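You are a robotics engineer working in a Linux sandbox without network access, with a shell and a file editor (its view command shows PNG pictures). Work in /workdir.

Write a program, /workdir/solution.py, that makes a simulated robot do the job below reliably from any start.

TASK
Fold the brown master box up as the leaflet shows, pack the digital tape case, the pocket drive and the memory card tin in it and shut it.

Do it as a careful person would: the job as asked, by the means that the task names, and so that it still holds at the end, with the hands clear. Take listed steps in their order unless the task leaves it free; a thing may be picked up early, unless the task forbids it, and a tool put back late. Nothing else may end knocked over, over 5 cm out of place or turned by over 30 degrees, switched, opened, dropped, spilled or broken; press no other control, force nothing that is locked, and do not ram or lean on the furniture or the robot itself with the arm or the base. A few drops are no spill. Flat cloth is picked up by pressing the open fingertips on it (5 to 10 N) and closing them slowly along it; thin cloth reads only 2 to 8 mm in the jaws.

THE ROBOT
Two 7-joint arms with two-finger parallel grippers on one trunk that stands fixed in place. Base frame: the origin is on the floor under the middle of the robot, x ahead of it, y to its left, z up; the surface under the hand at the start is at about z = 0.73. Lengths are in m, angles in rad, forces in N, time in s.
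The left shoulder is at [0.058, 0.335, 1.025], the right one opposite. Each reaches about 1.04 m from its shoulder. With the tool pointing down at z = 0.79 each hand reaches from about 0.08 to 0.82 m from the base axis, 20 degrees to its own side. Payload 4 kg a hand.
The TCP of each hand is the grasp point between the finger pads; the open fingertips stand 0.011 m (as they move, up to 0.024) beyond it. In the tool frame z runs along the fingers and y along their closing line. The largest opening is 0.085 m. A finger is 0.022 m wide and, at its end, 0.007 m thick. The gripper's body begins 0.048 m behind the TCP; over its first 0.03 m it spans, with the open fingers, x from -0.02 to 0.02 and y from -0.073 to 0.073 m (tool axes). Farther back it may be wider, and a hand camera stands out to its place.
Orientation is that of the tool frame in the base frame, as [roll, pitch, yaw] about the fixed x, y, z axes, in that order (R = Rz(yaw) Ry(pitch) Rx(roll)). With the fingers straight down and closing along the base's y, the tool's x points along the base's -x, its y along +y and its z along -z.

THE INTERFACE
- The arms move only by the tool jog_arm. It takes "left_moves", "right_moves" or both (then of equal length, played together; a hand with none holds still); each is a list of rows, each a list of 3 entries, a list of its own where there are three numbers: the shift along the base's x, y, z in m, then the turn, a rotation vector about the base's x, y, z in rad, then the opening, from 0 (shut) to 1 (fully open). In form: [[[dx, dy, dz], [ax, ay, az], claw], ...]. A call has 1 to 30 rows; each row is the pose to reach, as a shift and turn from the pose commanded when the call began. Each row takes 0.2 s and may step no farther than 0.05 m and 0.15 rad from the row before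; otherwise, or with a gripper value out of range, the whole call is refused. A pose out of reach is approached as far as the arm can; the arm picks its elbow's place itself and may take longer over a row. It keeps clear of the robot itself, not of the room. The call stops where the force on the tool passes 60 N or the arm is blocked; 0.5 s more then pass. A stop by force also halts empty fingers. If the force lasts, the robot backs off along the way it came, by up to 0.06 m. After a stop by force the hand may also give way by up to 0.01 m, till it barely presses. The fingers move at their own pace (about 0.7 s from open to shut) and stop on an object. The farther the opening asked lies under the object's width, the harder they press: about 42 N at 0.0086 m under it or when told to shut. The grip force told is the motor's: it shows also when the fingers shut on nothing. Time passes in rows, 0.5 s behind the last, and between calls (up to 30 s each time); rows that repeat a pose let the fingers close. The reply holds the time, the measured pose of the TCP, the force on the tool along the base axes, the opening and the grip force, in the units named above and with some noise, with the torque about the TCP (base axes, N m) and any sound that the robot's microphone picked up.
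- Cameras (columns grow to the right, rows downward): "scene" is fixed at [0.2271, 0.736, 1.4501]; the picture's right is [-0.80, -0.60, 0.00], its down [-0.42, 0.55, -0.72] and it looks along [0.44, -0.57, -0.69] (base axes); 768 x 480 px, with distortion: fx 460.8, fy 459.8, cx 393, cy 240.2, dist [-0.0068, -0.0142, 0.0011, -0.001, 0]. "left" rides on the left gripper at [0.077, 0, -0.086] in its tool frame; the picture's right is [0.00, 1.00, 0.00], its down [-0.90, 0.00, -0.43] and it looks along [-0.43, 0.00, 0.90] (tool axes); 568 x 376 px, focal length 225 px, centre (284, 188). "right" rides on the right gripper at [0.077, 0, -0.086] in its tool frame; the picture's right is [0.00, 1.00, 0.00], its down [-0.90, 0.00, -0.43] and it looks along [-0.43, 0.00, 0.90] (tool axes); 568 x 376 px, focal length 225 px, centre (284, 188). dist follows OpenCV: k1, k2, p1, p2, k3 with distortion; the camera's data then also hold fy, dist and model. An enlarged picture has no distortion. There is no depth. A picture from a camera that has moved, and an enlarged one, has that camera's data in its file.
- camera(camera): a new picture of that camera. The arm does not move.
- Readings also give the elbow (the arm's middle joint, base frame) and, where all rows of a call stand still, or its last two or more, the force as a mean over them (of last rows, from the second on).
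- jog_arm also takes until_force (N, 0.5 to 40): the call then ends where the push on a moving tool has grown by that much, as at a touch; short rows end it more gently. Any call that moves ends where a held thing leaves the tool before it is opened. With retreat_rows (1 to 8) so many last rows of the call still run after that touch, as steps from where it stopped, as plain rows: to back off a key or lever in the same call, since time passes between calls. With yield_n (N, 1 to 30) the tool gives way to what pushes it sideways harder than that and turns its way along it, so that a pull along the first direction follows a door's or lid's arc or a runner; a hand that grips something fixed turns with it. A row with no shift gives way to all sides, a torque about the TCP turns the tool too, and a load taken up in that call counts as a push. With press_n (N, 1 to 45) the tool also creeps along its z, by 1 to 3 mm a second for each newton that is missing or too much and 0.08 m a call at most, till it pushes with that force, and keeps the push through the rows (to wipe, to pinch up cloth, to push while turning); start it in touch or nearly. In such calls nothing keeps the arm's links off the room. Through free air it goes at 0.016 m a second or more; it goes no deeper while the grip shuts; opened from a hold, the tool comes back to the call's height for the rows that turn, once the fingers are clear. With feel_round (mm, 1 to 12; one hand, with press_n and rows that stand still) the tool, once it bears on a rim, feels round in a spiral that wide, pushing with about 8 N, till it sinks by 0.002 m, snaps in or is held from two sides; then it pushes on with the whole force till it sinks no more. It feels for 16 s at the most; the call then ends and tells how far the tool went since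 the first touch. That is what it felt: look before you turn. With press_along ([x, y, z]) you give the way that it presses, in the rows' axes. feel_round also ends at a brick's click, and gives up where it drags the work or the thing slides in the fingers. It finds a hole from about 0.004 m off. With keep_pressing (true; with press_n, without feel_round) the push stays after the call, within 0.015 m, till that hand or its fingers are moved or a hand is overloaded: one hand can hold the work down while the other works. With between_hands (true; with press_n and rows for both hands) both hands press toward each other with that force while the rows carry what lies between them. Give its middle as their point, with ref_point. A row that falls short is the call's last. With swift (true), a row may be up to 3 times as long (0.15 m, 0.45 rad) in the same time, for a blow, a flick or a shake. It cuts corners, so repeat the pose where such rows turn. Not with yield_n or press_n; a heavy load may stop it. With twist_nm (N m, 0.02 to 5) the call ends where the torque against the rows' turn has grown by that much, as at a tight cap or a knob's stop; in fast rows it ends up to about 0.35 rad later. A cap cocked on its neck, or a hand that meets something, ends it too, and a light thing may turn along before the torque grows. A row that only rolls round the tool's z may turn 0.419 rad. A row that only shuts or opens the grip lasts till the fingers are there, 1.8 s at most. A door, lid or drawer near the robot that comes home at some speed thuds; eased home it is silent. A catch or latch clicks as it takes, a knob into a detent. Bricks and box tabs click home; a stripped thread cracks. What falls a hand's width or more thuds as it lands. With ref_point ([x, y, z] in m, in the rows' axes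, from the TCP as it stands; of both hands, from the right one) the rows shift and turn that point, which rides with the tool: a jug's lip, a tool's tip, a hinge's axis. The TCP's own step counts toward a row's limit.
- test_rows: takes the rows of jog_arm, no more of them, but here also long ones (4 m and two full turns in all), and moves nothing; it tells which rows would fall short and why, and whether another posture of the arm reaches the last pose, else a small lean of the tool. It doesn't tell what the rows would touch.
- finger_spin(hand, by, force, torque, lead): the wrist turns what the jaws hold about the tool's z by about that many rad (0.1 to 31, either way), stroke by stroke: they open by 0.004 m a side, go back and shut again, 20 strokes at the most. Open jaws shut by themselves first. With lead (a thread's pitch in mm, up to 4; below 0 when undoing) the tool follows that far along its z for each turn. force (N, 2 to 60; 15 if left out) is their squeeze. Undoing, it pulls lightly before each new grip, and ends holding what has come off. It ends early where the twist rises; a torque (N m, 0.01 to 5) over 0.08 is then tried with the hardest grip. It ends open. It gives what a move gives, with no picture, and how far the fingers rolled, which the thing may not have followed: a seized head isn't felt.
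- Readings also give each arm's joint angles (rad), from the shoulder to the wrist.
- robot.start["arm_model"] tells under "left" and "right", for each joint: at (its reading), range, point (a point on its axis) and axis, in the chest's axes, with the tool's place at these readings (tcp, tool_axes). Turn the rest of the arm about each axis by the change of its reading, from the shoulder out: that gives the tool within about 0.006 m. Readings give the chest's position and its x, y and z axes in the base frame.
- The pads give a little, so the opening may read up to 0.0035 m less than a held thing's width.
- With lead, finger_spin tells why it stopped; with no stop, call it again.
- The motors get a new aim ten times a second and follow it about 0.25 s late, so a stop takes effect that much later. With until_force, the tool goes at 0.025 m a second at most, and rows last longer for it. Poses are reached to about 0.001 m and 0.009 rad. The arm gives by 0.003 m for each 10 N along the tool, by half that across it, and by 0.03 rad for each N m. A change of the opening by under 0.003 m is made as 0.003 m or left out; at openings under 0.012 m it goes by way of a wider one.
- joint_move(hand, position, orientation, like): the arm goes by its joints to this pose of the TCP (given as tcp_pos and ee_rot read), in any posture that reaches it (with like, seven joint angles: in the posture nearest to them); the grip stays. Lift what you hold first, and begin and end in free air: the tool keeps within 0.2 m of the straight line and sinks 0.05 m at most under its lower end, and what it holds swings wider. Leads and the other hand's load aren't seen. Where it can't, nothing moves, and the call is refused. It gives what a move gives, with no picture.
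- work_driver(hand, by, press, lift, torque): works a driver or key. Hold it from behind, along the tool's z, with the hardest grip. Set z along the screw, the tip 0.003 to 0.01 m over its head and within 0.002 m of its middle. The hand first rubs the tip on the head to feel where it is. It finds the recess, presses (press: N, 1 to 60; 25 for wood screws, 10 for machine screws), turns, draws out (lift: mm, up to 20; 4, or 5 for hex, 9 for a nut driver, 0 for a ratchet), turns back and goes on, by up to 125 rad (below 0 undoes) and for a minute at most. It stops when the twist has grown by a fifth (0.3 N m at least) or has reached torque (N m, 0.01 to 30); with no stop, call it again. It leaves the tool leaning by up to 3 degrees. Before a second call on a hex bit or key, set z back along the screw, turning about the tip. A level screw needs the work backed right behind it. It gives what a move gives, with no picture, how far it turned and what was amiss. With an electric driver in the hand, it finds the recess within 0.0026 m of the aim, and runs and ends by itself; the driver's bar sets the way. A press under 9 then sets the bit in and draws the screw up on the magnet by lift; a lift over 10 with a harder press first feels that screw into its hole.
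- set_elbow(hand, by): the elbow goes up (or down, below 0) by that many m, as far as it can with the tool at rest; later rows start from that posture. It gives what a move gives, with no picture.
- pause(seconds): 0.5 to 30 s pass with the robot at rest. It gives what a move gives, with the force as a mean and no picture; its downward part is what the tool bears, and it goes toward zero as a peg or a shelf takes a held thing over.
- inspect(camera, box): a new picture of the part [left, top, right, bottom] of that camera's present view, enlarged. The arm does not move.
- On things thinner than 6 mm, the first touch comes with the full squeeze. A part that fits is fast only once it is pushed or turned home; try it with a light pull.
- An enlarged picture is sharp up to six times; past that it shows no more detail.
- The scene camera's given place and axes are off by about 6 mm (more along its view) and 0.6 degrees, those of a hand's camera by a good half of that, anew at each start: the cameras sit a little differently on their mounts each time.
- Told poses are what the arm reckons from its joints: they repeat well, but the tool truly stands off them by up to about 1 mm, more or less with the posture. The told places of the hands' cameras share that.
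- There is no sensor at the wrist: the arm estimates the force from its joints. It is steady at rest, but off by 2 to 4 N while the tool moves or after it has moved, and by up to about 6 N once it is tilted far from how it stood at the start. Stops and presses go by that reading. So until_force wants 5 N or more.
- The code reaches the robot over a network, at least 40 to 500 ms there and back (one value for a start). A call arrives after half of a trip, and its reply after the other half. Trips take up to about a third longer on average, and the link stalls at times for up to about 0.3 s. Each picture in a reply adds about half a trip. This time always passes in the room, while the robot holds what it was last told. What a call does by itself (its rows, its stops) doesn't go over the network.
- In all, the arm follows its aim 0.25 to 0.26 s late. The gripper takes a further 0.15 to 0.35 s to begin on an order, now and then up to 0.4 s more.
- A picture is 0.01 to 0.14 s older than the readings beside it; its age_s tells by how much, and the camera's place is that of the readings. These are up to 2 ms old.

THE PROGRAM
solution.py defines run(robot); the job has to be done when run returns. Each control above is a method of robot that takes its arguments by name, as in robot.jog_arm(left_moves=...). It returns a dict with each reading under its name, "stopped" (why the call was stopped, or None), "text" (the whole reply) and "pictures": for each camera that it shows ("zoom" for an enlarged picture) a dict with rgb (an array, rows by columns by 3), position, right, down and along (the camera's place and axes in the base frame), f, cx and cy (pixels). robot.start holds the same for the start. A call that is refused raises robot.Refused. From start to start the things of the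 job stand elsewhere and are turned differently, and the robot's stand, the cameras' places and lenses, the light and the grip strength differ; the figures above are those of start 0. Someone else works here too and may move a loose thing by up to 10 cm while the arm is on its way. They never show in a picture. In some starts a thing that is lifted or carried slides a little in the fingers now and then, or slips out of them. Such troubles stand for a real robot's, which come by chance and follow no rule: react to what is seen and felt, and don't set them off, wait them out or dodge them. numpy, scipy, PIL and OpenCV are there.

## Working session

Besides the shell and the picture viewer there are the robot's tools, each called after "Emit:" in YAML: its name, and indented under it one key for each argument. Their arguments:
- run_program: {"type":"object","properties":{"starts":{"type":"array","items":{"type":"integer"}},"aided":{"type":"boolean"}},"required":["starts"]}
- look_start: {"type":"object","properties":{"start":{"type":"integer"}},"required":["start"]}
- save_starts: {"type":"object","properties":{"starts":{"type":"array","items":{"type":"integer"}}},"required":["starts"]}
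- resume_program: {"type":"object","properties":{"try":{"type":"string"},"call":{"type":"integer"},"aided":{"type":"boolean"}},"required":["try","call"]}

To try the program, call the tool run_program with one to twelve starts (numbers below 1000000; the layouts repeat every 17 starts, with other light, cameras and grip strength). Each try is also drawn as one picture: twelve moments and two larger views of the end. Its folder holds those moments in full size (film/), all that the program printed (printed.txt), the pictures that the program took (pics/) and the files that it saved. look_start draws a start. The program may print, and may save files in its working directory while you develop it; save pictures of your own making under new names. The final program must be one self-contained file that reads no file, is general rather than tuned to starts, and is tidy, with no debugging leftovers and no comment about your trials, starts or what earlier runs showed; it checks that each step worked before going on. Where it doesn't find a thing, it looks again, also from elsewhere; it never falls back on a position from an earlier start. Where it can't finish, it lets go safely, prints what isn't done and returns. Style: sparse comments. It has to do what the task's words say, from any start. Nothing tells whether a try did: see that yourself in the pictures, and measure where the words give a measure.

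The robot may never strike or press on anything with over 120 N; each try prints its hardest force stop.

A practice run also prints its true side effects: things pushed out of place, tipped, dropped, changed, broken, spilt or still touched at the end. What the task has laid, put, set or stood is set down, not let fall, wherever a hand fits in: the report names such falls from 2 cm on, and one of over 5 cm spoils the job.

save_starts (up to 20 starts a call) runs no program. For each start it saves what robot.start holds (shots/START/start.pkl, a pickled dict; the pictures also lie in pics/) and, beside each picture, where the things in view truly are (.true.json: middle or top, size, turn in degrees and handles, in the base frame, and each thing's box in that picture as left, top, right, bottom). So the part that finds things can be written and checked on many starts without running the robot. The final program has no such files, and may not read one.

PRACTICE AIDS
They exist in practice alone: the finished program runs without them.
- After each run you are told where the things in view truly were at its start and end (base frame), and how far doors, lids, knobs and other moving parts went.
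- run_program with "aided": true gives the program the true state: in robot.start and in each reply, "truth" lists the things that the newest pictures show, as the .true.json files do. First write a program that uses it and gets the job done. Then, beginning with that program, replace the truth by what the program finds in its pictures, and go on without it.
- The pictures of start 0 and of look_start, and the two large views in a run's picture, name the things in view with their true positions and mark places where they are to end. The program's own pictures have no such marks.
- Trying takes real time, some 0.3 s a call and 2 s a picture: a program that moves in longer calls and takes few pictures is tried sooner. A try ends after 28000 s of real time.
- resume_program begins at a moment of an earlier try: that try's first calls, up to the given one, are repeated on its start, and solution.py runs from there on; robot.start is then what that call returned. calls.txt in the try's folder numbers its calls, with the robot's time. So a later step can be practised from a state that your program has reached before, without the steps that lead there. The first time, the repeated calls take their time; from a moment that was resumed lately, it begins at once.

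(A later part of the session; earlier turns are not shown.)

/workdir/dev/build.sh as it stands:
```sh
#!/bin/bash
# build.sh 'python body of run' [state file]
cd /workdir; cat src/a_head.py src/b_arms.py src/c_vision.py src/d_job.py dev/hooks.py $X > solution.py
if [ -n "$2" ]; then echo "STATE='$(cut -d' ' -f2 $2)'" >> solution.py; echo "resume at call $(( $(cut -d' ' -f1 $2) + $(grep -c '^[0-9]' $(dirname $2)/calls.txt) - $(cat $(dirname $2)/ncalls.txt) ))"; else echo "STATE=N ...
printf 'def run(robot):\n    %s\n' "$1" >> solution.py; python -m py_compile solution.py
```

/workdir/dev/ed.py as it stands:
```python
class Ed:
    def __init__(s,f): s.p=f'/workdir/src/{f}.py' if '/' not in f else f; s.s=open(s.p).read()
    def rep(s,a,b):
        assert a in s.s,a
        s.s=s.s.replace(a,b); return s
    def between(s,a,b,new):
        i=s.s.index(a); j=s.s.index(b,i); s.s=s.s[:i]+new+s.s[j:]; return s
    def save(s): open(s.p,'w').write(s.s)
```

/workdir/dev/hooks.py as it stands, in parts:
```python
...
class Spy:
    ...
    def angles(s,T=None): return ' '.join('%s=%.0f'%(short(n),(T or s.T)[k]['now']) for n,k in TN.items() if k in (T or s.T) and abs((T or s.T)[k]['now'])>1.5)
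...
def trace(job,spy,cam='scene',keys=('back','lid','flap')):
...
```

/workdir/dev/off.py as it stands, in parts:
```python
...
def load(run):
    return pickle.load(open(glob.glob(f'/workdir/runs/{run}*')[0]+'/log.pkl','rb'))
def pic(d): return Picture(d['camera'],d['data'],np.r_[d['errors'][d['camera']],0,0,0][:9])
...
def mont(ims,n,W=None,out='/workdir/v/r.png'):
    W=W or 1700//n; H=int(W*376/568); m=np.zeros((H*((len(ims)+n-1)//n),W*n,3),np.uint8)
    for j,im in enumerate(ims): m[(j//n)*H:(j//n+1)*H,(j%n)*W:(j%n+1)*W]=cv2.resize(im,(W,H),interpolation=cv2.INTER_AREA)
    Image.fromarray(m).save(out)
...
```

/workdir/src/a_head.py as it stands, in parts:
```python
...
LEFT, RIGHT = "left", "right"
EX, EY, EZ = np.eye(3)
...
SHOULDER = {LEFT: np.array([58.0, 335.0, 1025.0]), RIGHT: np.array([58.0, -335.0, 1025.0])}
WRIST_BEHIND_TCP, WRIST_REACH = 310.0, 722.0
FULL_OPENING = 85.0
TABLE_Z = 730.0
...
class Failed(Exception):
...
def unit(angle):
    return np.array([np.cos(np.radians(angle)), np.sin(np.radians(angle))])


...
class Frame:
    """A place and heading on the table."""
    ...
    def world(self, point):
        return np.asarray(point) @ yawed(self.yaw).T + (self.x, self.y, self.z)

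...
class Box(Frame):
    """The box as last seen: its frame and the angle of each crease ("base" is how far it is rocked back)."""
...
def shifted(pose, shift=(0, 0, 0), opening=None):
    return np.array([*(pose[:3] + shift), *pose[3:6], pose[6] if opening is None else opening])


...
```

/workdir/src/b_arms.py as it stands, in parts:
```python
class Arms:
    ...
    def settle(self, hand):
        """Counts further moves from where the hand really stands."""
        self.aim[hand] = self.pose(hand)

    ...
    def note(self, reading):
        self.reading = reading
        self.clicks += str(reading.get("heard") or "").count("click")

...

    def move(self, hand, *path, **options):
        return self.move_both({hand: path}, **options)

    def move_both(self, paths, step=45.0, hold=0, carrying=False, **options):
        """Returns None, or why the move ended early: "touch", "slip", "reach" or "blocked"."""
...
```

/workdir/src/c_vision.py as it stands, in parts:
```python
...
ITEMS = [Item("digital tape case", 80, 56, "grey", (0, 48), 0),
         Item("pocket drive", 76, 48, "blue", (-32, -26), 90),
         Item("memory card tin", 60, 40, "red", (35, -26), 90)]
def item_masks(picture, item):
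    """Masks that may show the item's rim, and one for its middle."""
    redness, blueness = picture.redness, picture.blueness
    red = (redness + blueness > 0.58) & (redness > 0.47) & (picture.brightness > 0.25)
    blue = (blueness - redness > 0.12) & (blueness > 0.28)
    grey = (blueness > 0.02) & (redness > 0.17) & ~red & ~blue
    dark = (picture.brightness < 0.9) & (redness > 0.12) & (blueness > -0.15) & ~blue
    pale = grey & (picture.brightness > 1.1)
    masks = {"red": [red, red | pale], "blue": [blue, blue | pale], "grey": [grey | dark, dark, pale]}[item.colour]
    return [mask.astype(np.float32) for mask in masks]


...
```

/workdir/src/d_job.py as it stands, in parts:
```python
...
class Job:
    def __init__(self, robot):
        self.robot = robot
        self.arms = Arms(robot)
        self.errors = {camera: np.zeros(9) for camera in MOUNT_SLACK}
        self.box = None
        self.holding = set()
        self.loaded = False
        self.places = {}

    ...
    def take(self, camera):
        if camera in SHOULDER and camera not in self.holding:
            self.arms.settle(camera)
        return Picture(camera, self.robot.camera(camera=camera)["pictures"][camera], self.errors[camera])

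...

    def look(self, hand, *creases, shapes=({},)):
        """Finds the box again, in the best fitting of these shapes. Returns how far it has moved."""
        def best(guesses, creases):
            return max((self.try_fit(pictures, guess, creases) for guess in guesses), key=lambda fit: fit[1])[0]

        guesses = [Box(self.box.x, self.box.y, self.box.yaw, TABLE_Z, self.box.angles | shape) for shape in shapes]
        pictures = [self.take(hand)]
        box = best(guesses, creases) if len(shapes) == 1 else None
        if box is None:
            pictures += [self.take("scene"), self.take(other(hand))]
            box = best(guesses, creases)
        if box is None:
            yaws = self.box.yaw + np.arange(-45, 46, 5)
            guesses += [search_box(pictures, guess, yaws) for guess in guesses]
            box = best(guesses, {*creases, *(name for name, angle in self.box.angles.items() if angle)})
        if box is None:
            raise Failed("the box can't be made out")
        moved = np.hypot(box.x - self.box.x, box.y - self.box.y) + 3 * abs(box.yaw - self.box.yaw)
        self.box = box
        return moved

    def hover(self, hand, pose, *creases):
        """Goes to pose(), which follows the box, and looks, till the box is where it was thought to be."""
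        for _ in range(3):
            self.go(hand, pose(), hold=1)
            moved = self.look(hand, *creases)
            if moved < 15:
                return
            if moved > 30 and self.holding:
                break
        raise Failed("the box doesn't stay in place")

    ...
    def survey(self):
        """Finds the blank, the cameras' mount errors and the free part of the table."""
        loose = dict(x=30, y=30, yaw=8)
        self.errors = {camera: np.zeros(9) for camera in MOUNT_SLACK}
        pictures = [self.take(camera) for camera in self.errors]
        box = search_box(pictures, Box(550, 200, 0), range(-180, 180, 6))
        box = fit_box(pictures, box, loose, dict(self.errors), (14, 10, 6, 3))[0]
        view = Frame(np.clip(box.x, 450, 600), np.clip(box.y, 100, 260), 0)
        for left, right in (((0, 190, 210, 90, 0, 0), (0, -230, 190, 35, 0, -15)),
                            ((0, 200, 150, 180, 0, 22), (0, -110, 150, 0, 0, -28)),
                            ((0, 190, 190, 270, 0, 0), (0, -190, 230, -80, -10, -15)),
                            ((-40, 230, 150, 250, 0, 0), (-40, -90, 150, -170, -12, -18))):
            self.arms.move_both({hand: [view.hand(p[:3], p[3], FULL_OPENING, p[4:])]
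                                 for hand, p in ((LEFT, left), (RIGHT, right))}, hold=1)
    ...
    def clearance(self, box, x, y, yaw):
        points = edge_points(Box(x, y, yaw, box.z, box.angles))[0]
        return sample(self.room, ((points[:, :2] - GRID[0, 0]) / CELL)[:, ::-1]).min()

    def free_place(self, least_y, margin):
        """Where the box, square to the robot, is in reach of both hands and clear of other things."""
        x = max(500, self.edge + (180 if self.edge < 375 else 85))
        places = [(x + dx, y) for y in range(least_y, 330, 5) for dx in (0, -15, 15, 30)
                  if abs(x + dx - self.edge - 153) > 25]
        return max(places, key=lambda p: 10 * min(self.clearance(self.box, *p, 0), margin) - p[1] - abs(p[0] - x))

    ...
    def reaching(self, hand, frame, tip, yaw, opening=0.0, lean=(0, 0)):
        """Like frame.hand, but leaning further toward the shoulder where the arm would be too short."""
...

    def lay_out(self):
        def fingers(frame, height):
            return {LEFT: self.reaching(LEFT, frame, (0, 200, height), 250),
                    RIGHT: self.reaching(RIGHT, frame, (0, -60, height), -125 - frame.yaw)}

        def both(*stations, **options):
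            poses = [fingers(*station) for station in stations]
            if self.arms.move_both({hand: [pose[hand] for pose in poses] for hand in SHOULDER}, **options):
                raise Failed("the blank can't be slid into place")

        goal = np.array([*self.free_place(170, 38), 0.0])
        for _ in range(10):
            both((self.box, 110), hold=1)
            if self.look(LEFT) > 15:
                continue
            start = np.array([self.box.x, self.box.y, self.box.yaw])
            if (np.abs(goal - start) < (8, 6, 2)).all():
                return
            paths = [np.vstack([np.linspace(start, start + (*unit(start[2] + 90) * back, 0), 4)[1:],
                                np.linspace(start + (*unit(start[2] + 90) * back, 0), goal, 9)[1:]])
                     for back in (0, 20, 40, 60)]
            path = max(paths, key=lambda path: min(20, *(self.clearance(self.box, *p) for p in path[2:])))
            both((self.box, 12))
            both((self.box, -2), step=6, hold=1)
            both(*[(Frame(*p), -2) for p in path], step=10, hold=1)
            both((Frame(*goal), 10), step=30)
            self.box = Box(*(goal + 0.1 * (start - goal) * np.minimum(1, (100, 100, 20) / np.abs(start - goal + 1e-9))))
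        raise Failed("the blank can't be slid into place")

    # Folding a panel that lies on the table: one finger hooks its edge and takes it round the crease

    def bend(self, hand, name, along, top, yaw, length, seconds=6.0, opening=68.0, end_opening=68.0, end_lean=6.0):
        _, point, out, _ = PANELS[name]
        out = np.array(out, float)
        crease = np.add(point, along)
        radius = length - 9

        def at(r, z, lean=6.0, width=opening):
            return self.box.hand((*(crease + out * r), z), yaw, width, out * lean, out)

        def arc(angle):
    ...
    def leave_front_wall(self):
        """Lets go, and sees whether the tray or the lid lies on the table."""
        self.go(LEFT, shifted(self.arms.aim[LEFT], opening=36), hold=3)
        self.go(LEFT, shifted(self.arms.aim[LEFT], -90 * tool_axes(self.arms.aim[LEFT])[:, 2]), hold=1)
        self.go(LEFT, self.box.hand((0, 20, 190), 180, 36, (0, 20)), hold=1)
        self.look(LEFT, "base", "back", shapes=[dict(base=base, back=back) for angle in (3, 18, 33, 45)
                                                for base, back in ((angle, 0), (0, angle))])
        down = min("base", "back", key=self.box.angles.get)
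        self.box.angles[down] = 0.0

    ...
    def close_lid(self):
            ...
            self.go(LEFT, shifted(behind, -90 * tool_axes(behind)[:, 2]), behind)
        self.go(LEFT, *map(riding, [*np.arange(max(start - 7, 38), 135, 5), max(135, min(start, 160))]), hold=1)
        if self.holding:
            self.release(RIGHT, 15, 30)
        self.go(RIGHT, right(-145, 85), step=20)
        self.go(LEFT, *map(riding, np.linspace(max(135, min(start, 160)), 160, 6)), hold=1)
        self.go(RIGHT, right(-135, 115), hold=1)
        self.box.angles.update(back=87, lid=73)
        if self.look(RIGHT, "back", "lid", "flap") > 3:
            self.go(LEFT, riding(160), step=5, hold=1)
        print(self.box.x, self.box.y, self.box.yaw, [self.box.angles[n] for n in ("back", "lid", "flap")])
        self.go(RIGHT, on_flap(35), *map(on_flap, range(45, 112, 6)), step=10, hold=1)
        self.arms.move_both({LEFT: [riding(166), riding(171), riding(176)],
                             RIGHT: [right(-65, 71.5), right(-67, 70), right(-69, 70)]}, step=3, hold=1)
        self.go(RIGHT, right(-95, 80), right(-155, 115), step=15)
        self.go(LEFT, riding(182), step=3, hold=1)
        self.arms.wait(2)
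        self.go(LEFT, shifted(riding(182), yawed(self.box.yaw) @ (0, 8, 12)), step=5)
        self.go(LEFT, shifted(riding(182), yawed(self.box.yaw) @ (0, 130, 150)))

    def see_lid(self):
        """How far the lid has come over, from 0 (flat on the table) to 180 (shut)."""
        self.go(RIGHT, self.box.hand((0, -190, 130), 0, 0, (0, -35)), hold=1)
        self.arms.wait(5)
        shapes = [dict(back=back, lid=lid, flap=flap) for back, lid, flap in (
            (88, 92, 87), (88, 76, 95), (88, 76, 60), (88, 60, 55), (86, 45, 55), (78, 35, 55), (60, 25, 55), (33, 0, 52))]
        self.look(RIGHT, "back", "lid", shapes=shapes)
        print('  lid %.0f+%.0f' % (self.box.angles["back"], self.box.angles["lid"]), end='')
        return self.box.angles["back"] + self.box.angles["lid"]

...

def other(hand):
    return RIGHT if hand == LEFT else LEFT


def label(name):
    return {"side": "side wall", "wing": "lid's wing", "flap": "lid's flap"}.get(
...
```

```bash
cd /workdir; python - <<'E'
exec(open('/workdir/dev/off.py').read())
ims=[]
for run,call in (('047_start2',307),('047_start2',294),('043_start1',None)):
    L=[d for d in load(run) if d['fn'][0]=='find']
    d=[d for d in L if d['call']==call][0] if call else L[-1]
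    p=pic(d); m=item_masks(p,ITEMS[2])
    ims+= [np.asarray(d['data']['rgb']), cv2.applyColorMap(np.clip((p.redness+p.blueness)*128,0,255).astype(np.uint8),cv2.COLORMAP_JET)[...,::-1], (np.dstack([m[0],m[1],m[1]])*255).astype(np.uint8)]
mont(ims,3,W=500)
E
ls runs/*start1/log.pkl
```

```text
runs/042_start1/log.pkl
runs/043_start1/log.pkl
runs/044_start1/log.pklTraceback (most recent call last):
  File "<stdin>", line 5, in <module>
IndexError: list index out of range
```

View /workdir/v/r.png

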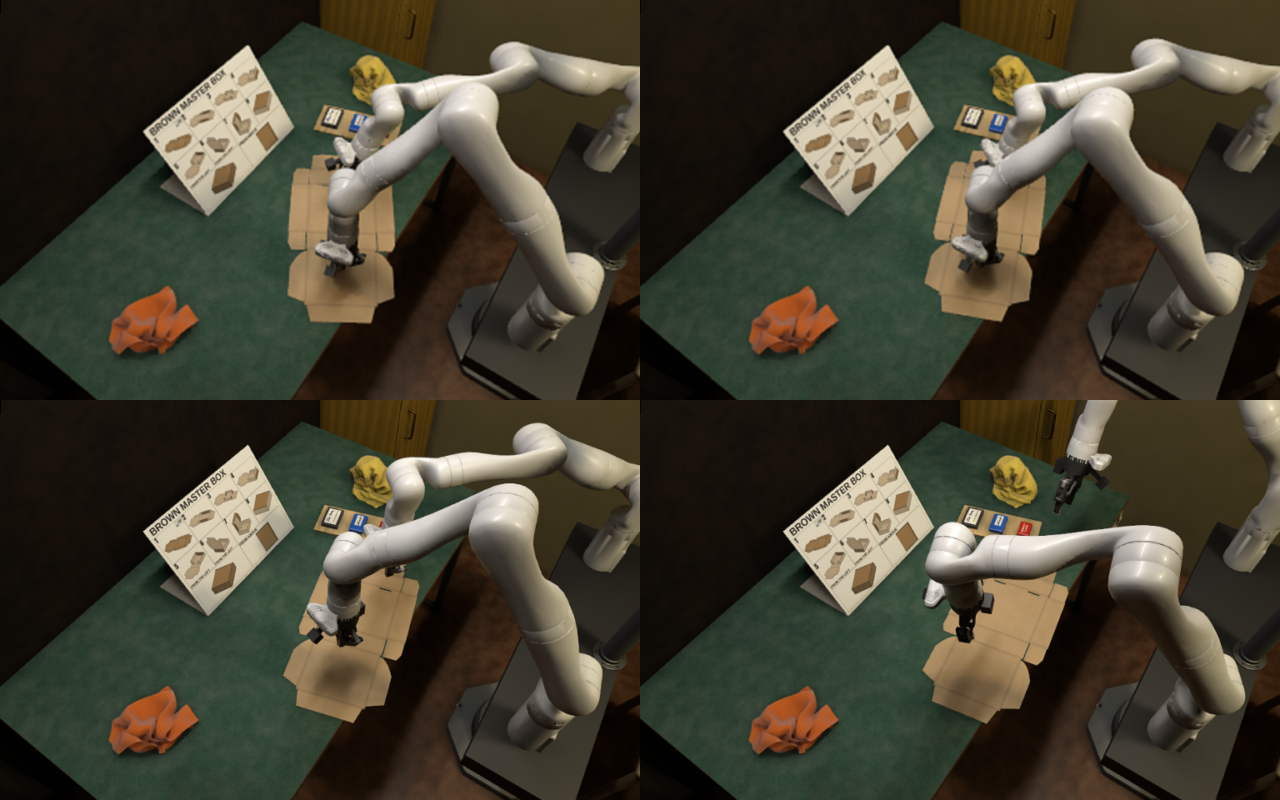

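```bash
cd /workdir; rm v/r.png; python - <<'E'
exec(open('/workdir/dev/off.py').read())
ims=[]
for run,call in (('047_start2',307),('047_start2',294),('044_start1',None)):
    L=[d for d in load(run) if d['fn'][0]=='find']
    d=[d for d in L if d['call']==call][0] if call else L[-1]
    p=pic(d); m=item_masks(p,ITEMS[2])
    ims+= [np.asarray(d['data']['rgb']), cv2.applyColorMap(np.clip((p.redness+p.blueness)*128,0,255).astype(np.uint8),cv2.COLORMAP_JET)[...,::-1], (np.dstack([m[0],m[1],m[1]])*255).astype(np.uint8)]
mont(ims,3,W=440)
E
```

```text
Traceback (most recent call last):
  File "<stdin>", line 5, in <module>
IndexError: list index out of range
```

```bash
cd /workdir; python - <<'E'
exec(open('/workdir/dev/off.py').read())
ims=[]
for run,call in (('047_start2',307),('047_start2',294)):
    L=[d for d in load(run) if d['fn'][0]=='find']
    d=[d for d in L if d['call']==call][0] if call else L[-1]
    p=pic(d); m=item_masks(p,ITEMS[2])
    ims+= [np.asarray(d['data']['rgb']), cv2.applyColorMap(np.clip((p.redness+p.blueness)*128,0,255).astype(np.uint8),cv2.COLORMAP_JET)[...,::-1], (np.dstack([m[0],m[1],m[1]])*255).astype(np.uint8)]
mont(ims,3,W=440)
E
ls v/r.png; cat dev/t10.py dev/t11.py dev/t6.py
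```

```text
v/r.png
exec(open('/workdir/dev/off.py').read())
for run in sys.argv[1:]:
    L=load(run); T={}
    for d in L[:6]: T.update(d['truth'])
    if L[0]['tag']=='survey':
        sv=[d for d in L if d['tag']=='survey']; nxt=L[len(sv)]
        ps=[Picture(d['camera'],d['data'],nxt['errors'][d['camera']]) for d in sv]
        b=bx(nxt); b,sh,m,_=fit_box(ps,b,dict(x=1),None,(2,)); print(run,'share %.2f'%sh,m,[outline_off_card(p,b) for p in ps],end=' ')
        within=(GRID[...,0]>300)&(np.linalg.norm(GRID-SHOULDER[RIGHT][:2],axis=-1)<980)
        for it in ITEMS:
            f,q=search_item([p for p in ps if p.camera!='left'],it,within); c=np.array(T[it.name]['centre'])*1e3; print('| %.0f q%.2f'%(np.hypot(f.x-c[0],f.y-c[1]),q),end='')
        print()
    for d in L:
        if d['fn'][0] in('find','pack') and d['tag'][:4]=='pack':
            it=ITEMS[int(d['tag'][-1])]; t=d['truth'].get(it.name); p=pic(d)
            if t: c=np.array(t['centre'])*1e3; near=Frame(c[0]+8,c[1]-8,t['yaw']+7,735)
            else: a=p.position+p.axes[:,2]*(745-p.position[2])/p.axes[2,2]; c=a; near=Frame(a[0],a[1],0,735)
            f,q=refine_item(p,it,near); print('   ',d['call'],it.colour,'z%.0f'%c[2],np.array([f.x-c[0],f.y-c[1],f.yaw-t['yaw']]) if t else 'absent','q%.2f'%q)
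exec(open('/workdir/dev/off.py').read())
rows=[]
def crop(p,it,t,z=747):
    f=Frame(t['centre'][0]*1e3,t['centre'][1]*1e3,t['yaw'],z)
    g=np.stack(np.meshgrid(np.arange(-60,60,.8),np.arange(-60,60,.8),indexing='ij'),-1); P=f.world(np.dstack([g,0*g[...,0]]))
    im=p.on_plane(np.asarray(p.data['rgb']),P).copy(); m=p.on_plane(np.dstack((item_masks(p,it)*2)[:3]),P); m=(m*255).astype(np.uint8)
    for q in (im,m): cv2.rectangle(q,(int(75-it.width/1.6),int(75-it.length/1.6)),(int(75+it.width/1.6),int(75+it.length/1.6)),(255,0,255),1)
    return np.vstack([im,m])
for run in ('045_start2','045_start9'):
    L=load(run); T={}
    for d in L[:6]: T.update(d['truth'])
    for d in L[:6]:
        if d['camera']=='right': rows.append(crop(Picture('right',d['data'],L[6]['errors']['right']),ITEMS[0],T[ITEMS[0].name]))
L=load('045_start0'); print(L[7]['errors'])
for d in L:
    if d['call'] in (233,236,261,280): it=ITEMS[int(d['tag'][-1])]; t=d['truth'][it.name]; rows.append(crop(pic(d),it,t,t['centre'][2]*1e3)); print(d['call'],np.array(d['data']['position'])*1e3,np.array(t['centre'])*1e3,t['yaw'])
Image.fromarray(np.hstack(rows)).save('/workdir/v/r.png')
exec(open('/workdir/dev/off.py').read())
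for k in range(34):
    ps,T=shot(k); s=f'{k:2d}'; t0=time.time(); within=(GRID[...,0]>300)&(np.linalg.norm(GRID-SHOULDER[RIGHT][:2],axis=-1)<980)
    for it in ITEMS:
        t=T.get(it.name); f,q=search_item(list(ps.values()),it,within); c=np.array(t['centre'])*1e3
        f2,q2=refine_item(ps['right'],it,Frame(c[0]+10,c[1]-10,t['yaw']+10,739))
        s+=' |%3.0f %.2f r%3.0f %2.0f %.2f'%(np.hypot(f.x-c[0],f.y-c[1]),q,np.hypot(f2.x-c[0],f2.y-c[1]),f2.yaw-t['yaw'],q2)
    t=T['brown master box']; b=search_box(list(ps.values()),Box(550,200,0),range(-180,180,6)); b,sh,_,_=fit_box(list(ps.values()),b,dict(x=30,y=30,yaw=8),{c:np.zeros(6) for c in ps},(14,10,6,3))
    print(s,'box %.0f %.0f %.2f'%(np.hypot(b.x-t['centre'][0]*1e3,b.y-t['centre'][1]*1e3),b.yaw-t['yaw'],sh))
print(time.time()-t0)
```

View /workdir/v/r.png

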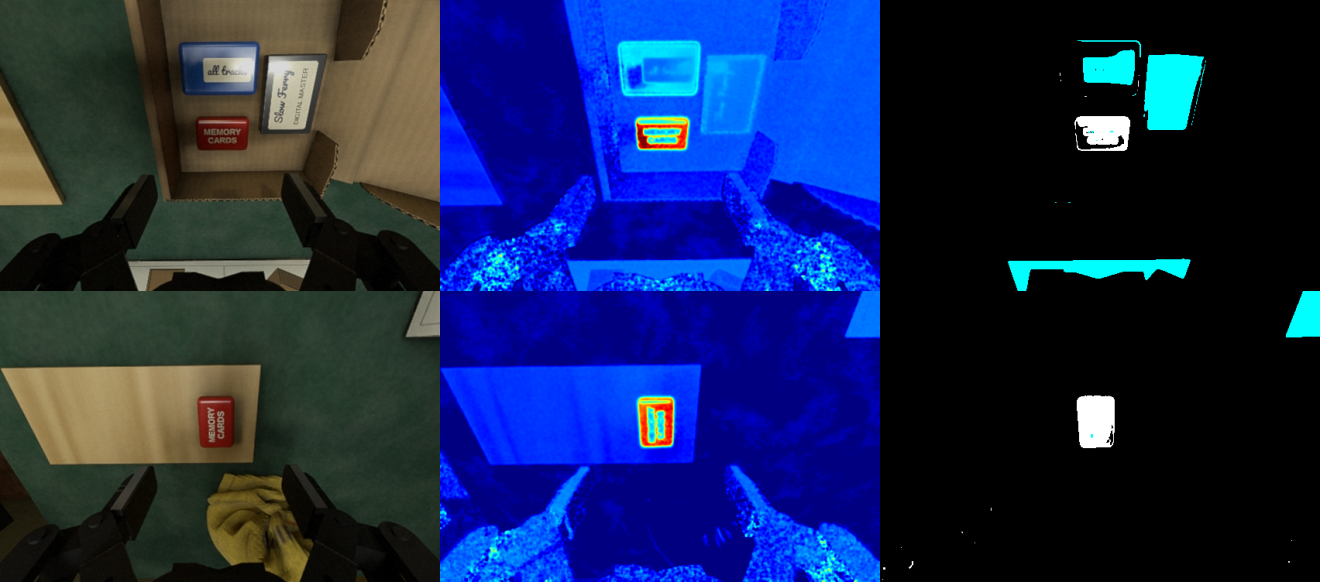

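```bash
cd /workdir; python - <<'E'
exec(open('dev/ed.py').read())
Ed('c_vision').rep("(picture.brightness > 0.25)","(picture.warmth > 18)").save()
Ed('dev/t6.py').rep("np.zeros(6)","np.zeros(9)").save()
e=Ed('d_job')
e.between('    def lay_out(self):','    # Folding a panel that lies','''    def lay_out(self):
        """Slides the blank with one finger near each end; fingers nearer its middle can't turn it."""
        def finger(hand, frame, height, ahead):
            tip = frame.world((*spots[hand], height)) + ahead
            away = np.degrees(np.arctan2(*(tip - SHOULDER[hand])[1::-1]))
            yaw = away + (180 if hand == LEFT else -180)
            pose = self.reaching(hand, Frame(0, 0, 0, 0), tip, yaw)
            return shifted(pose, 11 * np.radians(np.hypot(*pose[3:5])) * EZ)

        def slide(frames, height=None, beyond=0.0, **options):
            paths = {}
            for hand, depth in ((LEFT, -1), (RIGHT, -5)):
                way = frames[-1].world((*spots[hand], 0)) - self.box.world((*spots[hand], 0))
                ahead = way * min(1, beyond / max(np.linalg.norm(way), 1e-9))
                paths[hand] = [finger(hand, frame, height or depth, ahead * (i + 1) / len(frames))
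                               for i, frame in enumerate(frames)]
            if self.arms.move_both(paths, hold=1, **options):
                raise Failed("the blank can't be slid into place")

        goal = np.array([*self.free_place(170, 38), 0.0])
        for _ in range(8):
            spots = {hand: (np.clip(self.edge + 110 - self.box.world((0, y, 0))[0], -55, 55), y)
                     for hand, y in ((LEFT, 322), (RIGHT, -172))}
            slide([self.box], 120)
            if self.look(LEFT, RIGHT) > 15:
                continue
            start = np.array([self.box.x, self.box.y, self.box.yaw])
            if (np.abs(goal - start) < (8, 6, 2)).all():
                return
            paths = [np.vstack([np.linspace(start, start + (*unit(start[2] + 90) * back, 0), 4)[1:],
                                np.linspace(start + (*unit(start[2] + 90) * back, 0), goal, 9)[1:]])
                     for back in (0, 20, 40, 60)]
            path = max(paths, key=lambda path: min(20, *(self.clearance(self.box, *p) for p in path[2:])))
            slide([self.box], 12)
            slide([self.box], step=6)
            slide([Frame(*p) for p in path], beyond=5, step=10)
            slide([Frame(*goal)], 10, beyond=5, step=30)
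            self.box = Box(*goal)
        raise Failed("the blank can't be slid into place")

''')
e.rep('''    def look(self, hand, *creases, shapes=({},)):''','''    def look(self, *cameras, creases=(), shapes=({},)):''')
e.rep('''        pictures = [self.take(hand)]
        box = best(guesses, creases) if len(shapes) == 1 else None
        if box is None:
            pictures += [self.take("scene"), self.take(other(hand))]
''','''        pictures = [self.take(camera) for camera in cameras]
        box = best(guesses, creases) if len(shapes) == 1 else None
        if box is None:
            pictures += [self.take(camera) for camera in self.errors if camera not in cameras]
''')
e.rep("moved = self.look(hand, *creases)","moved = self.look(hand, creases=creases)")
e.rep('''        self.look(LEFT, "base", "back", shapes=[dict(base=base, back=back) for angle in (3, 18, 33, 45)
                                                for base, back in ((angle, 0), (0, angle))])''','''        shapes = [dict(base=base, back=back) for angle in (3, 18, 33, 45) for base, back in ((angle, 0), (0, angle))]
        self.look(LEFT, creases=("base", "back"), shapes=shapes)''')
e.rep('self.look(RIGHT, "back", "lid", "flap")','self.look(RIGHT, creases=("back", "lid", "flap"))')
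e.rep('''        print(self.box.x, self.box.y, self.box.yaw, [self.box.angles[n] for n in ("back", "lid", "flap")])
''','')
e.rep('self.look(RIGHT, "back", "lid", shapes=shapes)','self.look(RIGHT, creases=("back", "lid"), shapes=shapes)')
e.rep('''def other(hand):
    return RIGHT if hand == LEFT else LEFT


''','')
e.rep('''        loose = dict(x=30, y=30, yaw=8)
''','''        loose = dict(x=30, y=30, yaw=8)
        for hand in SHOULDER:
            self.arms.untwist(hand)
''')
e.save()
b=Ed('b_arms')
b.rep('''    def move(self, hand, *path, **options):''','''    def untwist(self, hand):
        """Brings an arm with its hand in free air into the posture that the paths are made for: elbow out."""
        joints = np.array(self.reading[hand + "_joint angles"])
        if joints[1] > 0 > joints[2] and joints[6] > 1.5:
            return
        place = [0.5, 0.2 if hand == LEFT else -0.2, 1.03]
        try:
            self.note(self.robot.joint_move(hand=hand, position=place, orientation=[np.pi, 0, np.pi], like=ELBOW_OUT))
        except self.robot.Refused as refusal:
            print(refusal)
        self.aim[hand][5] = 0
        self.settle(hand)
        print(np.array(self.reading[hand + "_joint angles"]))

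    def move(self, hand, *path, **options):''').save()
Ed('a_head').rep('''FULL_OPENING = 85.0''','''ELBOW_OUT = [-0.2, 0.55, -0.8, 1.45, 0.4, 1.35, 2.5]
FULL_OPENING = 85.0''').save()
E
grep -n "other(" src/*.py; python dev/t6.py 2>&1 | awk '{print $1,$(NF-7),$(NF-6),$(NF-5),$(NF-4)}' | tr '\n' ';'; python dev/t10.py 047_start2 | grep red | head -5
dev/build.sh 'job,spy=drive(robot,STEPS[:2],STATE,final=False)'
```

```text
0 r 17 21 0.40;1 r 5 -2 0.81;2 r 1 -1 0.69;3 r 2 -2 0.75;4 r 5 -3 0.63;5 r 1 0 0.79;6 r 5 0 0.67;7 r 5 -1 0.78;8 r 5 2 0.81;9 r 1 -1 0.74;10 r 3 -1 0.73;11 r 8 0 0.73;12 r 0 -1 0.84;13 r 3 -1 0.72;14 r 4 -1 0.65;15 r 6 0 0.80;16 r 10 0 0.64;17 r 1 22 0.43;18 r 1 -2 0.83;19 r 2 -1 0.82;20 r 4 2 0.78;21 r 4 -3 0.63;22 r 4 0 0.84;23 r 2 -3 0.67;24 r 6 0 0.63;25 r 4 0 0.78;26 r 7 -1 0.77;27 r 2 0 0.84;28 r 4 0 0.81;29 r 1 0 0.67;30 r 3 -1 0.71;31 r 11 -1 0.76;32 r 6 0 0.89;33 r 7 0 0.68;    294 red z747 [ 0. -1. -1.] q0.77
    307 red z741 [ 1.  1. -1.] q0.84
    316 red z741 [ 2.  1. -1.] q0.82
    325 red z741 [ 2.  1. -1.] q0.81
    334 red z741 [ 1.  1. -1.] q0.82awk: cmd. line:1: (FILENAME=- FNR=35) fatal: attempt to access field -6
```

Emit:
run_program:
  starts: [5,12,15]
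  aided: true

```text
start 5: the program ran to its end; ended at 69 s after 38 calls; force stops 0; side effects: none; picture: runs/052_start5/film.png
truly, at the start (base frame, m): brown master box middle [0.593, 0.266, 0.731], turned 13.0 degrees; digital tape case middle [0.53, -0.238, 0.747], turned -169.0 degrees; brown master box inside top [0.593, 0.268, 0.733], turned 13.0 degrees; pocket drive middle [0.514, -0.152, 0.747], turned -169.0 degrees; memory card tin middle [0.498, -0.065, 0.747], turned -169.0 degrees; brown master box back wall middle [0.567, 0.376, 0.731], turned to -0.0 degrees (shut 90.0, open 0.0); brown master box lid middle [0.542, 0.482, 0.731], turned to 0.0 degrees (shut 90.0, open 0.0); brown master box right back ear middle [0.687, 0.404, 0.731], turned to 0.0 degrees (shut 90.0, open 0.0); brown master box left back ear middle [0.447, 0.347, 0.731], turned to 0.0 degrees (shut 90.0, open 0.0); brown master box right lid wing middle [0.651, 0.511, 0.731], turned to 0.0 degrees (shut 90.0, open 0.0); brown master box left lid wing middle [0.432, 0.459, 0.731], turned to 0.0 degrees (shut 90.0, open 0.0); brown master box right side middle [0.713, 0.295, 0.731], turned to 0.0 degrees (shut 90.0, open 0.0); brown master box left side middle [0.473, 0.238, 0.731], turned to 0.0 degrees (shut 90.0, open 0.0); brown master box lid flap middle [0.518, 0.582, 0.731], turned to 0.0 degrees (shut 90.0, open 0.0); masters board middle [0.514, -0.152, 0.734], turned -169.0 degrees; brown master box front wall middle [0.619, 0.156, 0.731], turned to -0.0 degrees (shut 90.0, open 0.0)
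truly, at the end (base frame, m): brown master box middle [0.501, 0.223, 0.732], turned 0.0 degrees; digital tape case middle [0.53, -0.238, 0.747], turned -169.0 degrees; brown master box inside top [0.501, 0.225, 0.733], turned 0.0 degrees; pocket drive middle [0.514, -0.152, 0.747], turned -169.0 degrees; memory card tin middle [0.498, -0.065, 0.747], turned -169.0 degrees; brown master box inner wall middle [0.503, 0.051, 0.732], turned to 0.0 degrees (shut 90.0, open 0.0); brown master box lid flap middle [0.499, 0.548, 0.732], turned to 0.0 degrees (shut 90.0, open 0.0); brown master box wall top middle [0.503, 0.08, 0.732], turned to -0.0 degrees (shut 90.0, open 0.0); brown master box front wall middle [0.502, 0.11, 0.732], turned to -0.0 degrees (shut 90.0, open 0.0); brown master box lid middle [0.5, 0.445, 0.731], turned to 0.0 degrees (shut 90.0, open 0.0); brown master box right front ear middle [0.625, 0.112, 0.732], turned to 0.0 degrees (shut 90.0, open 0.0); brown master box right lid wing middle [0.612, 0.449, 0.732], turned to 0.0 degrees (shut 90.0, open 0.0); brown master box left front ear middle [0.379, 0.11, 0.732], turned to 0.0 degrees (shut 90.0, open 0.0); brown master box left lid wing middle [0.387, 0.447, 0.732], turned to 0.0 degrees (shut 90.0, open 0.0); brown master box right side middle [0.625, 0.224, 0.732], turned to 0.0 degrees (shut 90.0, open 0.0); masters board middle [0.514, -0.152, 0.734], turned -169.0 degrees
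truly, parts that move: brown master box back wall turns from 90 (shut) to 0 (open) degrees: -0 at the start, -0 to -0 on the way, 0 at the end; brown master box lid turns from 90 (shut) to 0 (open) degrees: 0 at the start, 0 to 0 on the way, 0 at the end; brown master box right back ear turns from 90 (shut) to 0 (open) degrees: 0 at the start, 0 to 0 on the way, 0 at the end; brown master box left back ear turns from 90 (shut) to 0 (open) degrees: 0 at the start, 0 to 0 on the way, 0 at the end; brown master box right lid wing turns from 90 (shut) to 0 (open) degrees: 0 at the start, 0 to 0 on the way, 0 at the end; brown master box left lid wing turns from 90 (shut) to 0 (open) degrees: 0 at the start, 0 to 0 on the way, 0 at the end; brown master box right side turns from 90 (shut) to 0 (open) degrees: 0 at the start, 0 to 0 on the way, 0 at the end; brown master box left side turns from 90 (shut) to 0 (open) degrees: 0 at the start, 0 to 0 on the way, 0 at the end
[-0.2  0.5 -0.8  1.4  0.4  1.4  2.5]
  share 0.87 n 2717 wrong 0 [survey] c17 F2 593,267,13.3
 [lay_out] c38 F12 501,225,0.5

start 12: the program ran to its end; ended at 51 s after 38 calls; force stops 0; side effects: none; picture: runs/052_start12/film.png
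truly, at the start (base frame, m): brown master box middle [0.664, 0.245, 0.731], turned 10.0 degrees; digital tape case middle [0.753, -0.083, 0.747], turned -87.0 degrees; brown master box inside top [0.664, 0.247, 0.733], turned 10.0 degrees; pocket drive middle [0.665, -0.088, 0.747], turned -87.0 degrees; memory card tin middle [0.577, -0.093, 0.747], turned -87.0 degrees; brown master box left back ear middle [0.523, 0.335, 0.731], turned to 0.0 degrees (shut 90.0, open 0.0); brown master box left side middle [0.543, 0.224, 0.731], turned to 0.0 degrees (shut 90.0, open 0.0); masters board middle [0.665, -0.088, 0.734], turned -87.0 degrees; brown master box left lid wing middle [0.514, 0.447, 0.731], turned to 0.0 degrees (shut 90.0, open 0.0); brown master box left front ear middle [0.562, 0.113, 0.731], turned to -0.0 degrees (shut 90.0, open 0.0); brown master box back wall middle [0.644, 0.356, 0.731], turned to -0.0 degrees (shut 90.0, open 0.0); brown master box lid middle [0.626, 0.463, 0.731], turned to 0.0 degrees (shut 90.0, open 0.0); brown master box front wall middle [0.683, 0.133, 0.731], turned to -0.0 degrees (shut 90.0, open 0.0); brown master box inner wall middle [0.694, 0.075, 0.731], turned to -0.0 degrees (shut 90.0, open 0.0); brown master box wall top middle [0.689, 0.104, 0.731], turned to -0.0 degrees (shut 90.0, open 0.0); yellow choir t-shirt middle [0.83, -0.304, 0.763], its own corners (two of the hem, then the upper outer ends) [[0.764, -0.307, 0.731], [0.82, -0.309, 0.731], [0.858, -0.403, 0.731], [0.772, -0.226, 0.736]], the middle of its top edge [0.912, -0.31, 0.732], 20% lying open
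truly, at the end (base frame, m): brown master box middle [0.547, 0.204, 0.732], turned 1.0 degrees; digital tape case middle [0.753, -0.083, 0.747], turned -87.0 degrees; brown master box inside top [0.547, 0.205, 0.733], turned 1.0 degrees; pocket drive middle [0.665, -0.088, 0.747], turned -87.0 degrees; memory card tin middle [0.577, -0.093, 0.747], turned -87.0 degrees; brown master box inner wall middle [0.549, 0.031, 0.731], turned to 0.0 degrees (shut 90.0, open 0.0); brown master box lid flap middle [0.543, 0.528, 0.732], turned to 0.0 degrees (shut 90.0, open 0.0); brown master box wall top middle [0.548, 0.061, 0.732], turned to -0.0 degrees (shut 90.0, open 0.0); brown master box front wall middle [0.548, 0.09, 0.732], turned to -0.0 degrees (shut 90.0, open 0.0); brown master box lid middle [0.544, 0.425, 0.731], turned to 0.0 degrees (shut 90.0, open 0.0); brown master box right front ear middle [0.671, 0.093, 0.732], turned to 0.0 degrees (shut 90.0, open 0.0); brown master box right lid wing middle [0.657, 0.43, 0.732], turned to 0.0 degrees (shut 90.0, open 0.0); masters board middle [0.665, -0.088, 0.734], turned -87.0 degrees; brown master box left front ear middle [0.425, 0.09, 0.732], turned to 0.0 degrees (shut 90.0, open 0.0); brown master box left lid wing middle [0.431, 0.427, 0.732], turned to 0.1 degrees (shut 90.0, open 0.0); brown master box right side middle [0.67, 0.205, 0.732], turned to 0.0 degrees (shut 90.0, open 0.0)
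truly, parts that move: brown master box left back ear turns from 90 (shut) to 0 (open) degrees: 0 at the start, 0 to 0 on the way, 0 at the end; brown master box left side turns from 90 (shut) to 0 (open) degrees: 0 at the start, 0 to 0 on the way, 0 at the end; brown master box left lid wing turns from 90 (shut) to 0 (open) degrees: 0 at the start, 0 to 0.1 on the way, 0.1 at the end; brown master box left front ear turns from 90 (shut) to 0 (open) degrees: -0 at the start, -0 to -0 on the way, 0 at the end; brown master box back wall turns from 90 (shut) to 0 (open) degrees: -0 at the start, -0 to -0 on the way, 0 at the end; brown master box lid turns from 90 (shut) to 0 (open) degrees: 0 at the start, 0 to 0 on the way, 0 at the end; brown master box front wall turns from 90 (shut) to 0 (open) degrees: -0 at the start, -0 to -0 on the way, -0 at the end; brown master box inner wall turns from 90 (shut) to 0 (open) degrees: -0 at the start, -0 to -0 on the way, 0 at the end
[-0.2  0.5 -0.8  1.4  0.4  1.4  2.5]
  share 0.87 n 2590 wrong 0 [survey] c17 F3 664,246,9.9
 [lay_out] c38 F14 546,204,0.6

start 15: the program ran to its end; ended at 55 s after 38 calls; force stops 0; side effects: none; picture: runs/052_start15/film.png
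truly, at the start (base frame, m): brown master box middle [0.566, 0.31, 0.731], turned 30.0 degrees; digital tape case middle [0.685, -0.071, 0.747], turned -106.0 degrees; brown master box inside top [0.565, 0.311, 0.733], turned 30.0 degrees; pocket drive middle [0.6, -0.047, 0.747], turned -106.0 degrees; memory card tin middle [0.515, -0.023, 0.747], turned -106.0 degrees; masters board middle [0.6, -0.047, 0.734], turned -106.0 degrees; brown master box back wall middle [0.51, 0.408, 0.731], turned to -0.0 degrees (shut 90.0, open 0.0); brown master box left side middle [0.459, 0.248, 0.731], turned to 0.0 degrees (shut 90.0, open 0.0); brown master box left back ear middle [0.403, 0.346, 0.731], turned to 0.0 degrees (shut 90.0, open 0.0); brown master box right side middle [0.673, 0.371, 0.731], turned to 0.0 degrees (shut 90.0, open 0.0); brown master box front wall middle [0.622, 0.211, 0.731], turned to -0.0 degrees (shut 90.0, open 0.0); brown master box right back ear middle [0.617, 0.468, 0.731], turned to 0.0 degrees (shut 90.0, open 0.0); brown master box left front ear middle [0.515, 0.151, 0.731], turned to -0.0 degrees (shut 90.0, open 0.0); brown master box wall top middle [0.637, 0.185, 0.731], turned to -0.0 degrees (shut 90.0, open 0.0); brown master box lid middle [0.456, 0.502, 0.731], turned to -0.0 degrees (shut 90.0, open 0.0); brown master box right front ear middle [0.728, 0.273, 0.731], turned to -0.0 degrees (shut 90.0, open 0.0)
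truly, at the end (base frame, m): brown master box middle [0.538, 0.275, 0.732], turned 0.0 degrees; digital tape case middle [0.685, -0.071, 0.747], turned -106.0 degrees; brown master box inside top [0.538, 0.277, 0.733], turned 0.0 degrees; pocket drive middle [0.6, -0.047, 0.747], turned -106.0 degrees; memory card tin middle [0.515, -0.023, 0.747], turned -106.0 degrees; brown master box lid flap middle [0.536, 0.6, 0.732], turned to 0.0 degrees (shut 90.0, open 0.0); brown master box inner wall middle [0.539, 0.102, 0.731], turned to 0.0 degrees (shut 90.0, open 0.0); brown master box wall top middle [0.539, 0.132, 0.732], turned to -0.0 degrees (shut 90.0, open 0.0); brown master box front wall middle [0.539, 0.162, 0.732], turned to -0.0 degrees (shut 90.0, open 0.0); brown master box left front ear middle [0.416, 0.162, 0.732], turned to 0.0 degrees (shut 90.0, open 0.0); brown master box left lid wing middle [0.424, 0.499, 0.732], turned to 0.0 degrees (shut 90.0, open 0.0); brown master box lid middle [0.536, 0.496, 0.731], turned to -0.0 degrees (shut 90.0, open 0.0); brown master box left side middle [0.415, 0.274, 0.732], turned to 0.0 degrees (shut 90.0, open 0.0); brown master box right front ear middle [0.662, 0.163, 0.732], turned to 0.0 degrees (shut 90.0, open 0.0); masters board middle [0.6, -0.047, 0.734], turned -106.0 degrees; brown master box right lid wing middle [0.649, 0.5, 0.732], turned to 0.0 degrees (shut 90.0, open 0.0)
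truly, parts that move: brown master box back wall turns from 90 (shut) to 0 (open) degrees: -0 at the start, -0 to -0 on the way, -0 at the end; brown master box left side turns from 90 (shut) to 0 (open) degrees: 0 at the start, 0 to 0 on the way, 0 at the end; brown master box left back ear turns from 90 (shut) to 0 (open) degrees: 0 at the start, 0 to 0 on the way, 0 at the end; brown master box right side turns from 90 (shut) to 0 (open) degrees: 0 at the start, 0 to 0 on the way, 0 at the end; brown master box front wall turns from 90 (shut) to 0 (open) degrees: -0 at the start, -0 to -0 on the way, -0 at the end; brown master box right back ear turns from 90 (shut) to 0 (open) degrees: 0 at the start, 0 to 0 on the way, 0 at the end; brown master box left front ear turns from 90 (shut) to 0 (open) degrees: -0 at the start, -0 to -0 on the way, 0 at the end; brown master box wall top turns from 90 (shut) to 0 (open) degrees: -0 at the start, -0.1 to -0 on the way, -0 at the end
[-0.2  0.5 -0.8  1.4  0.4  1.4  2.5]
  share 0.87 n 2554 wrong 0 [survey] c17 F4 566,311,29.7
 [lay_out] c38 F13 538,276,0.4
```

```bash
cd /workdir; python - <<'E'
exec(open('dev/ed.py').read())
b=Ed('b_arms')
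b.between('''        try:
            self.note(self.robot.joint_move''','''    def move(self, hand''','''        self.note(self.robot.joint_move(hand=hand, position=place, orientation=[np.pi, 0, np.pi], like=ELBOW_OUT))
        self.aim[hand][5] = 0
        self.settle(hand)

''').save()
E
dev/build.sh 'job,spy=drive(robot,STEPS,STATE)'
```

```text
(no output)
```

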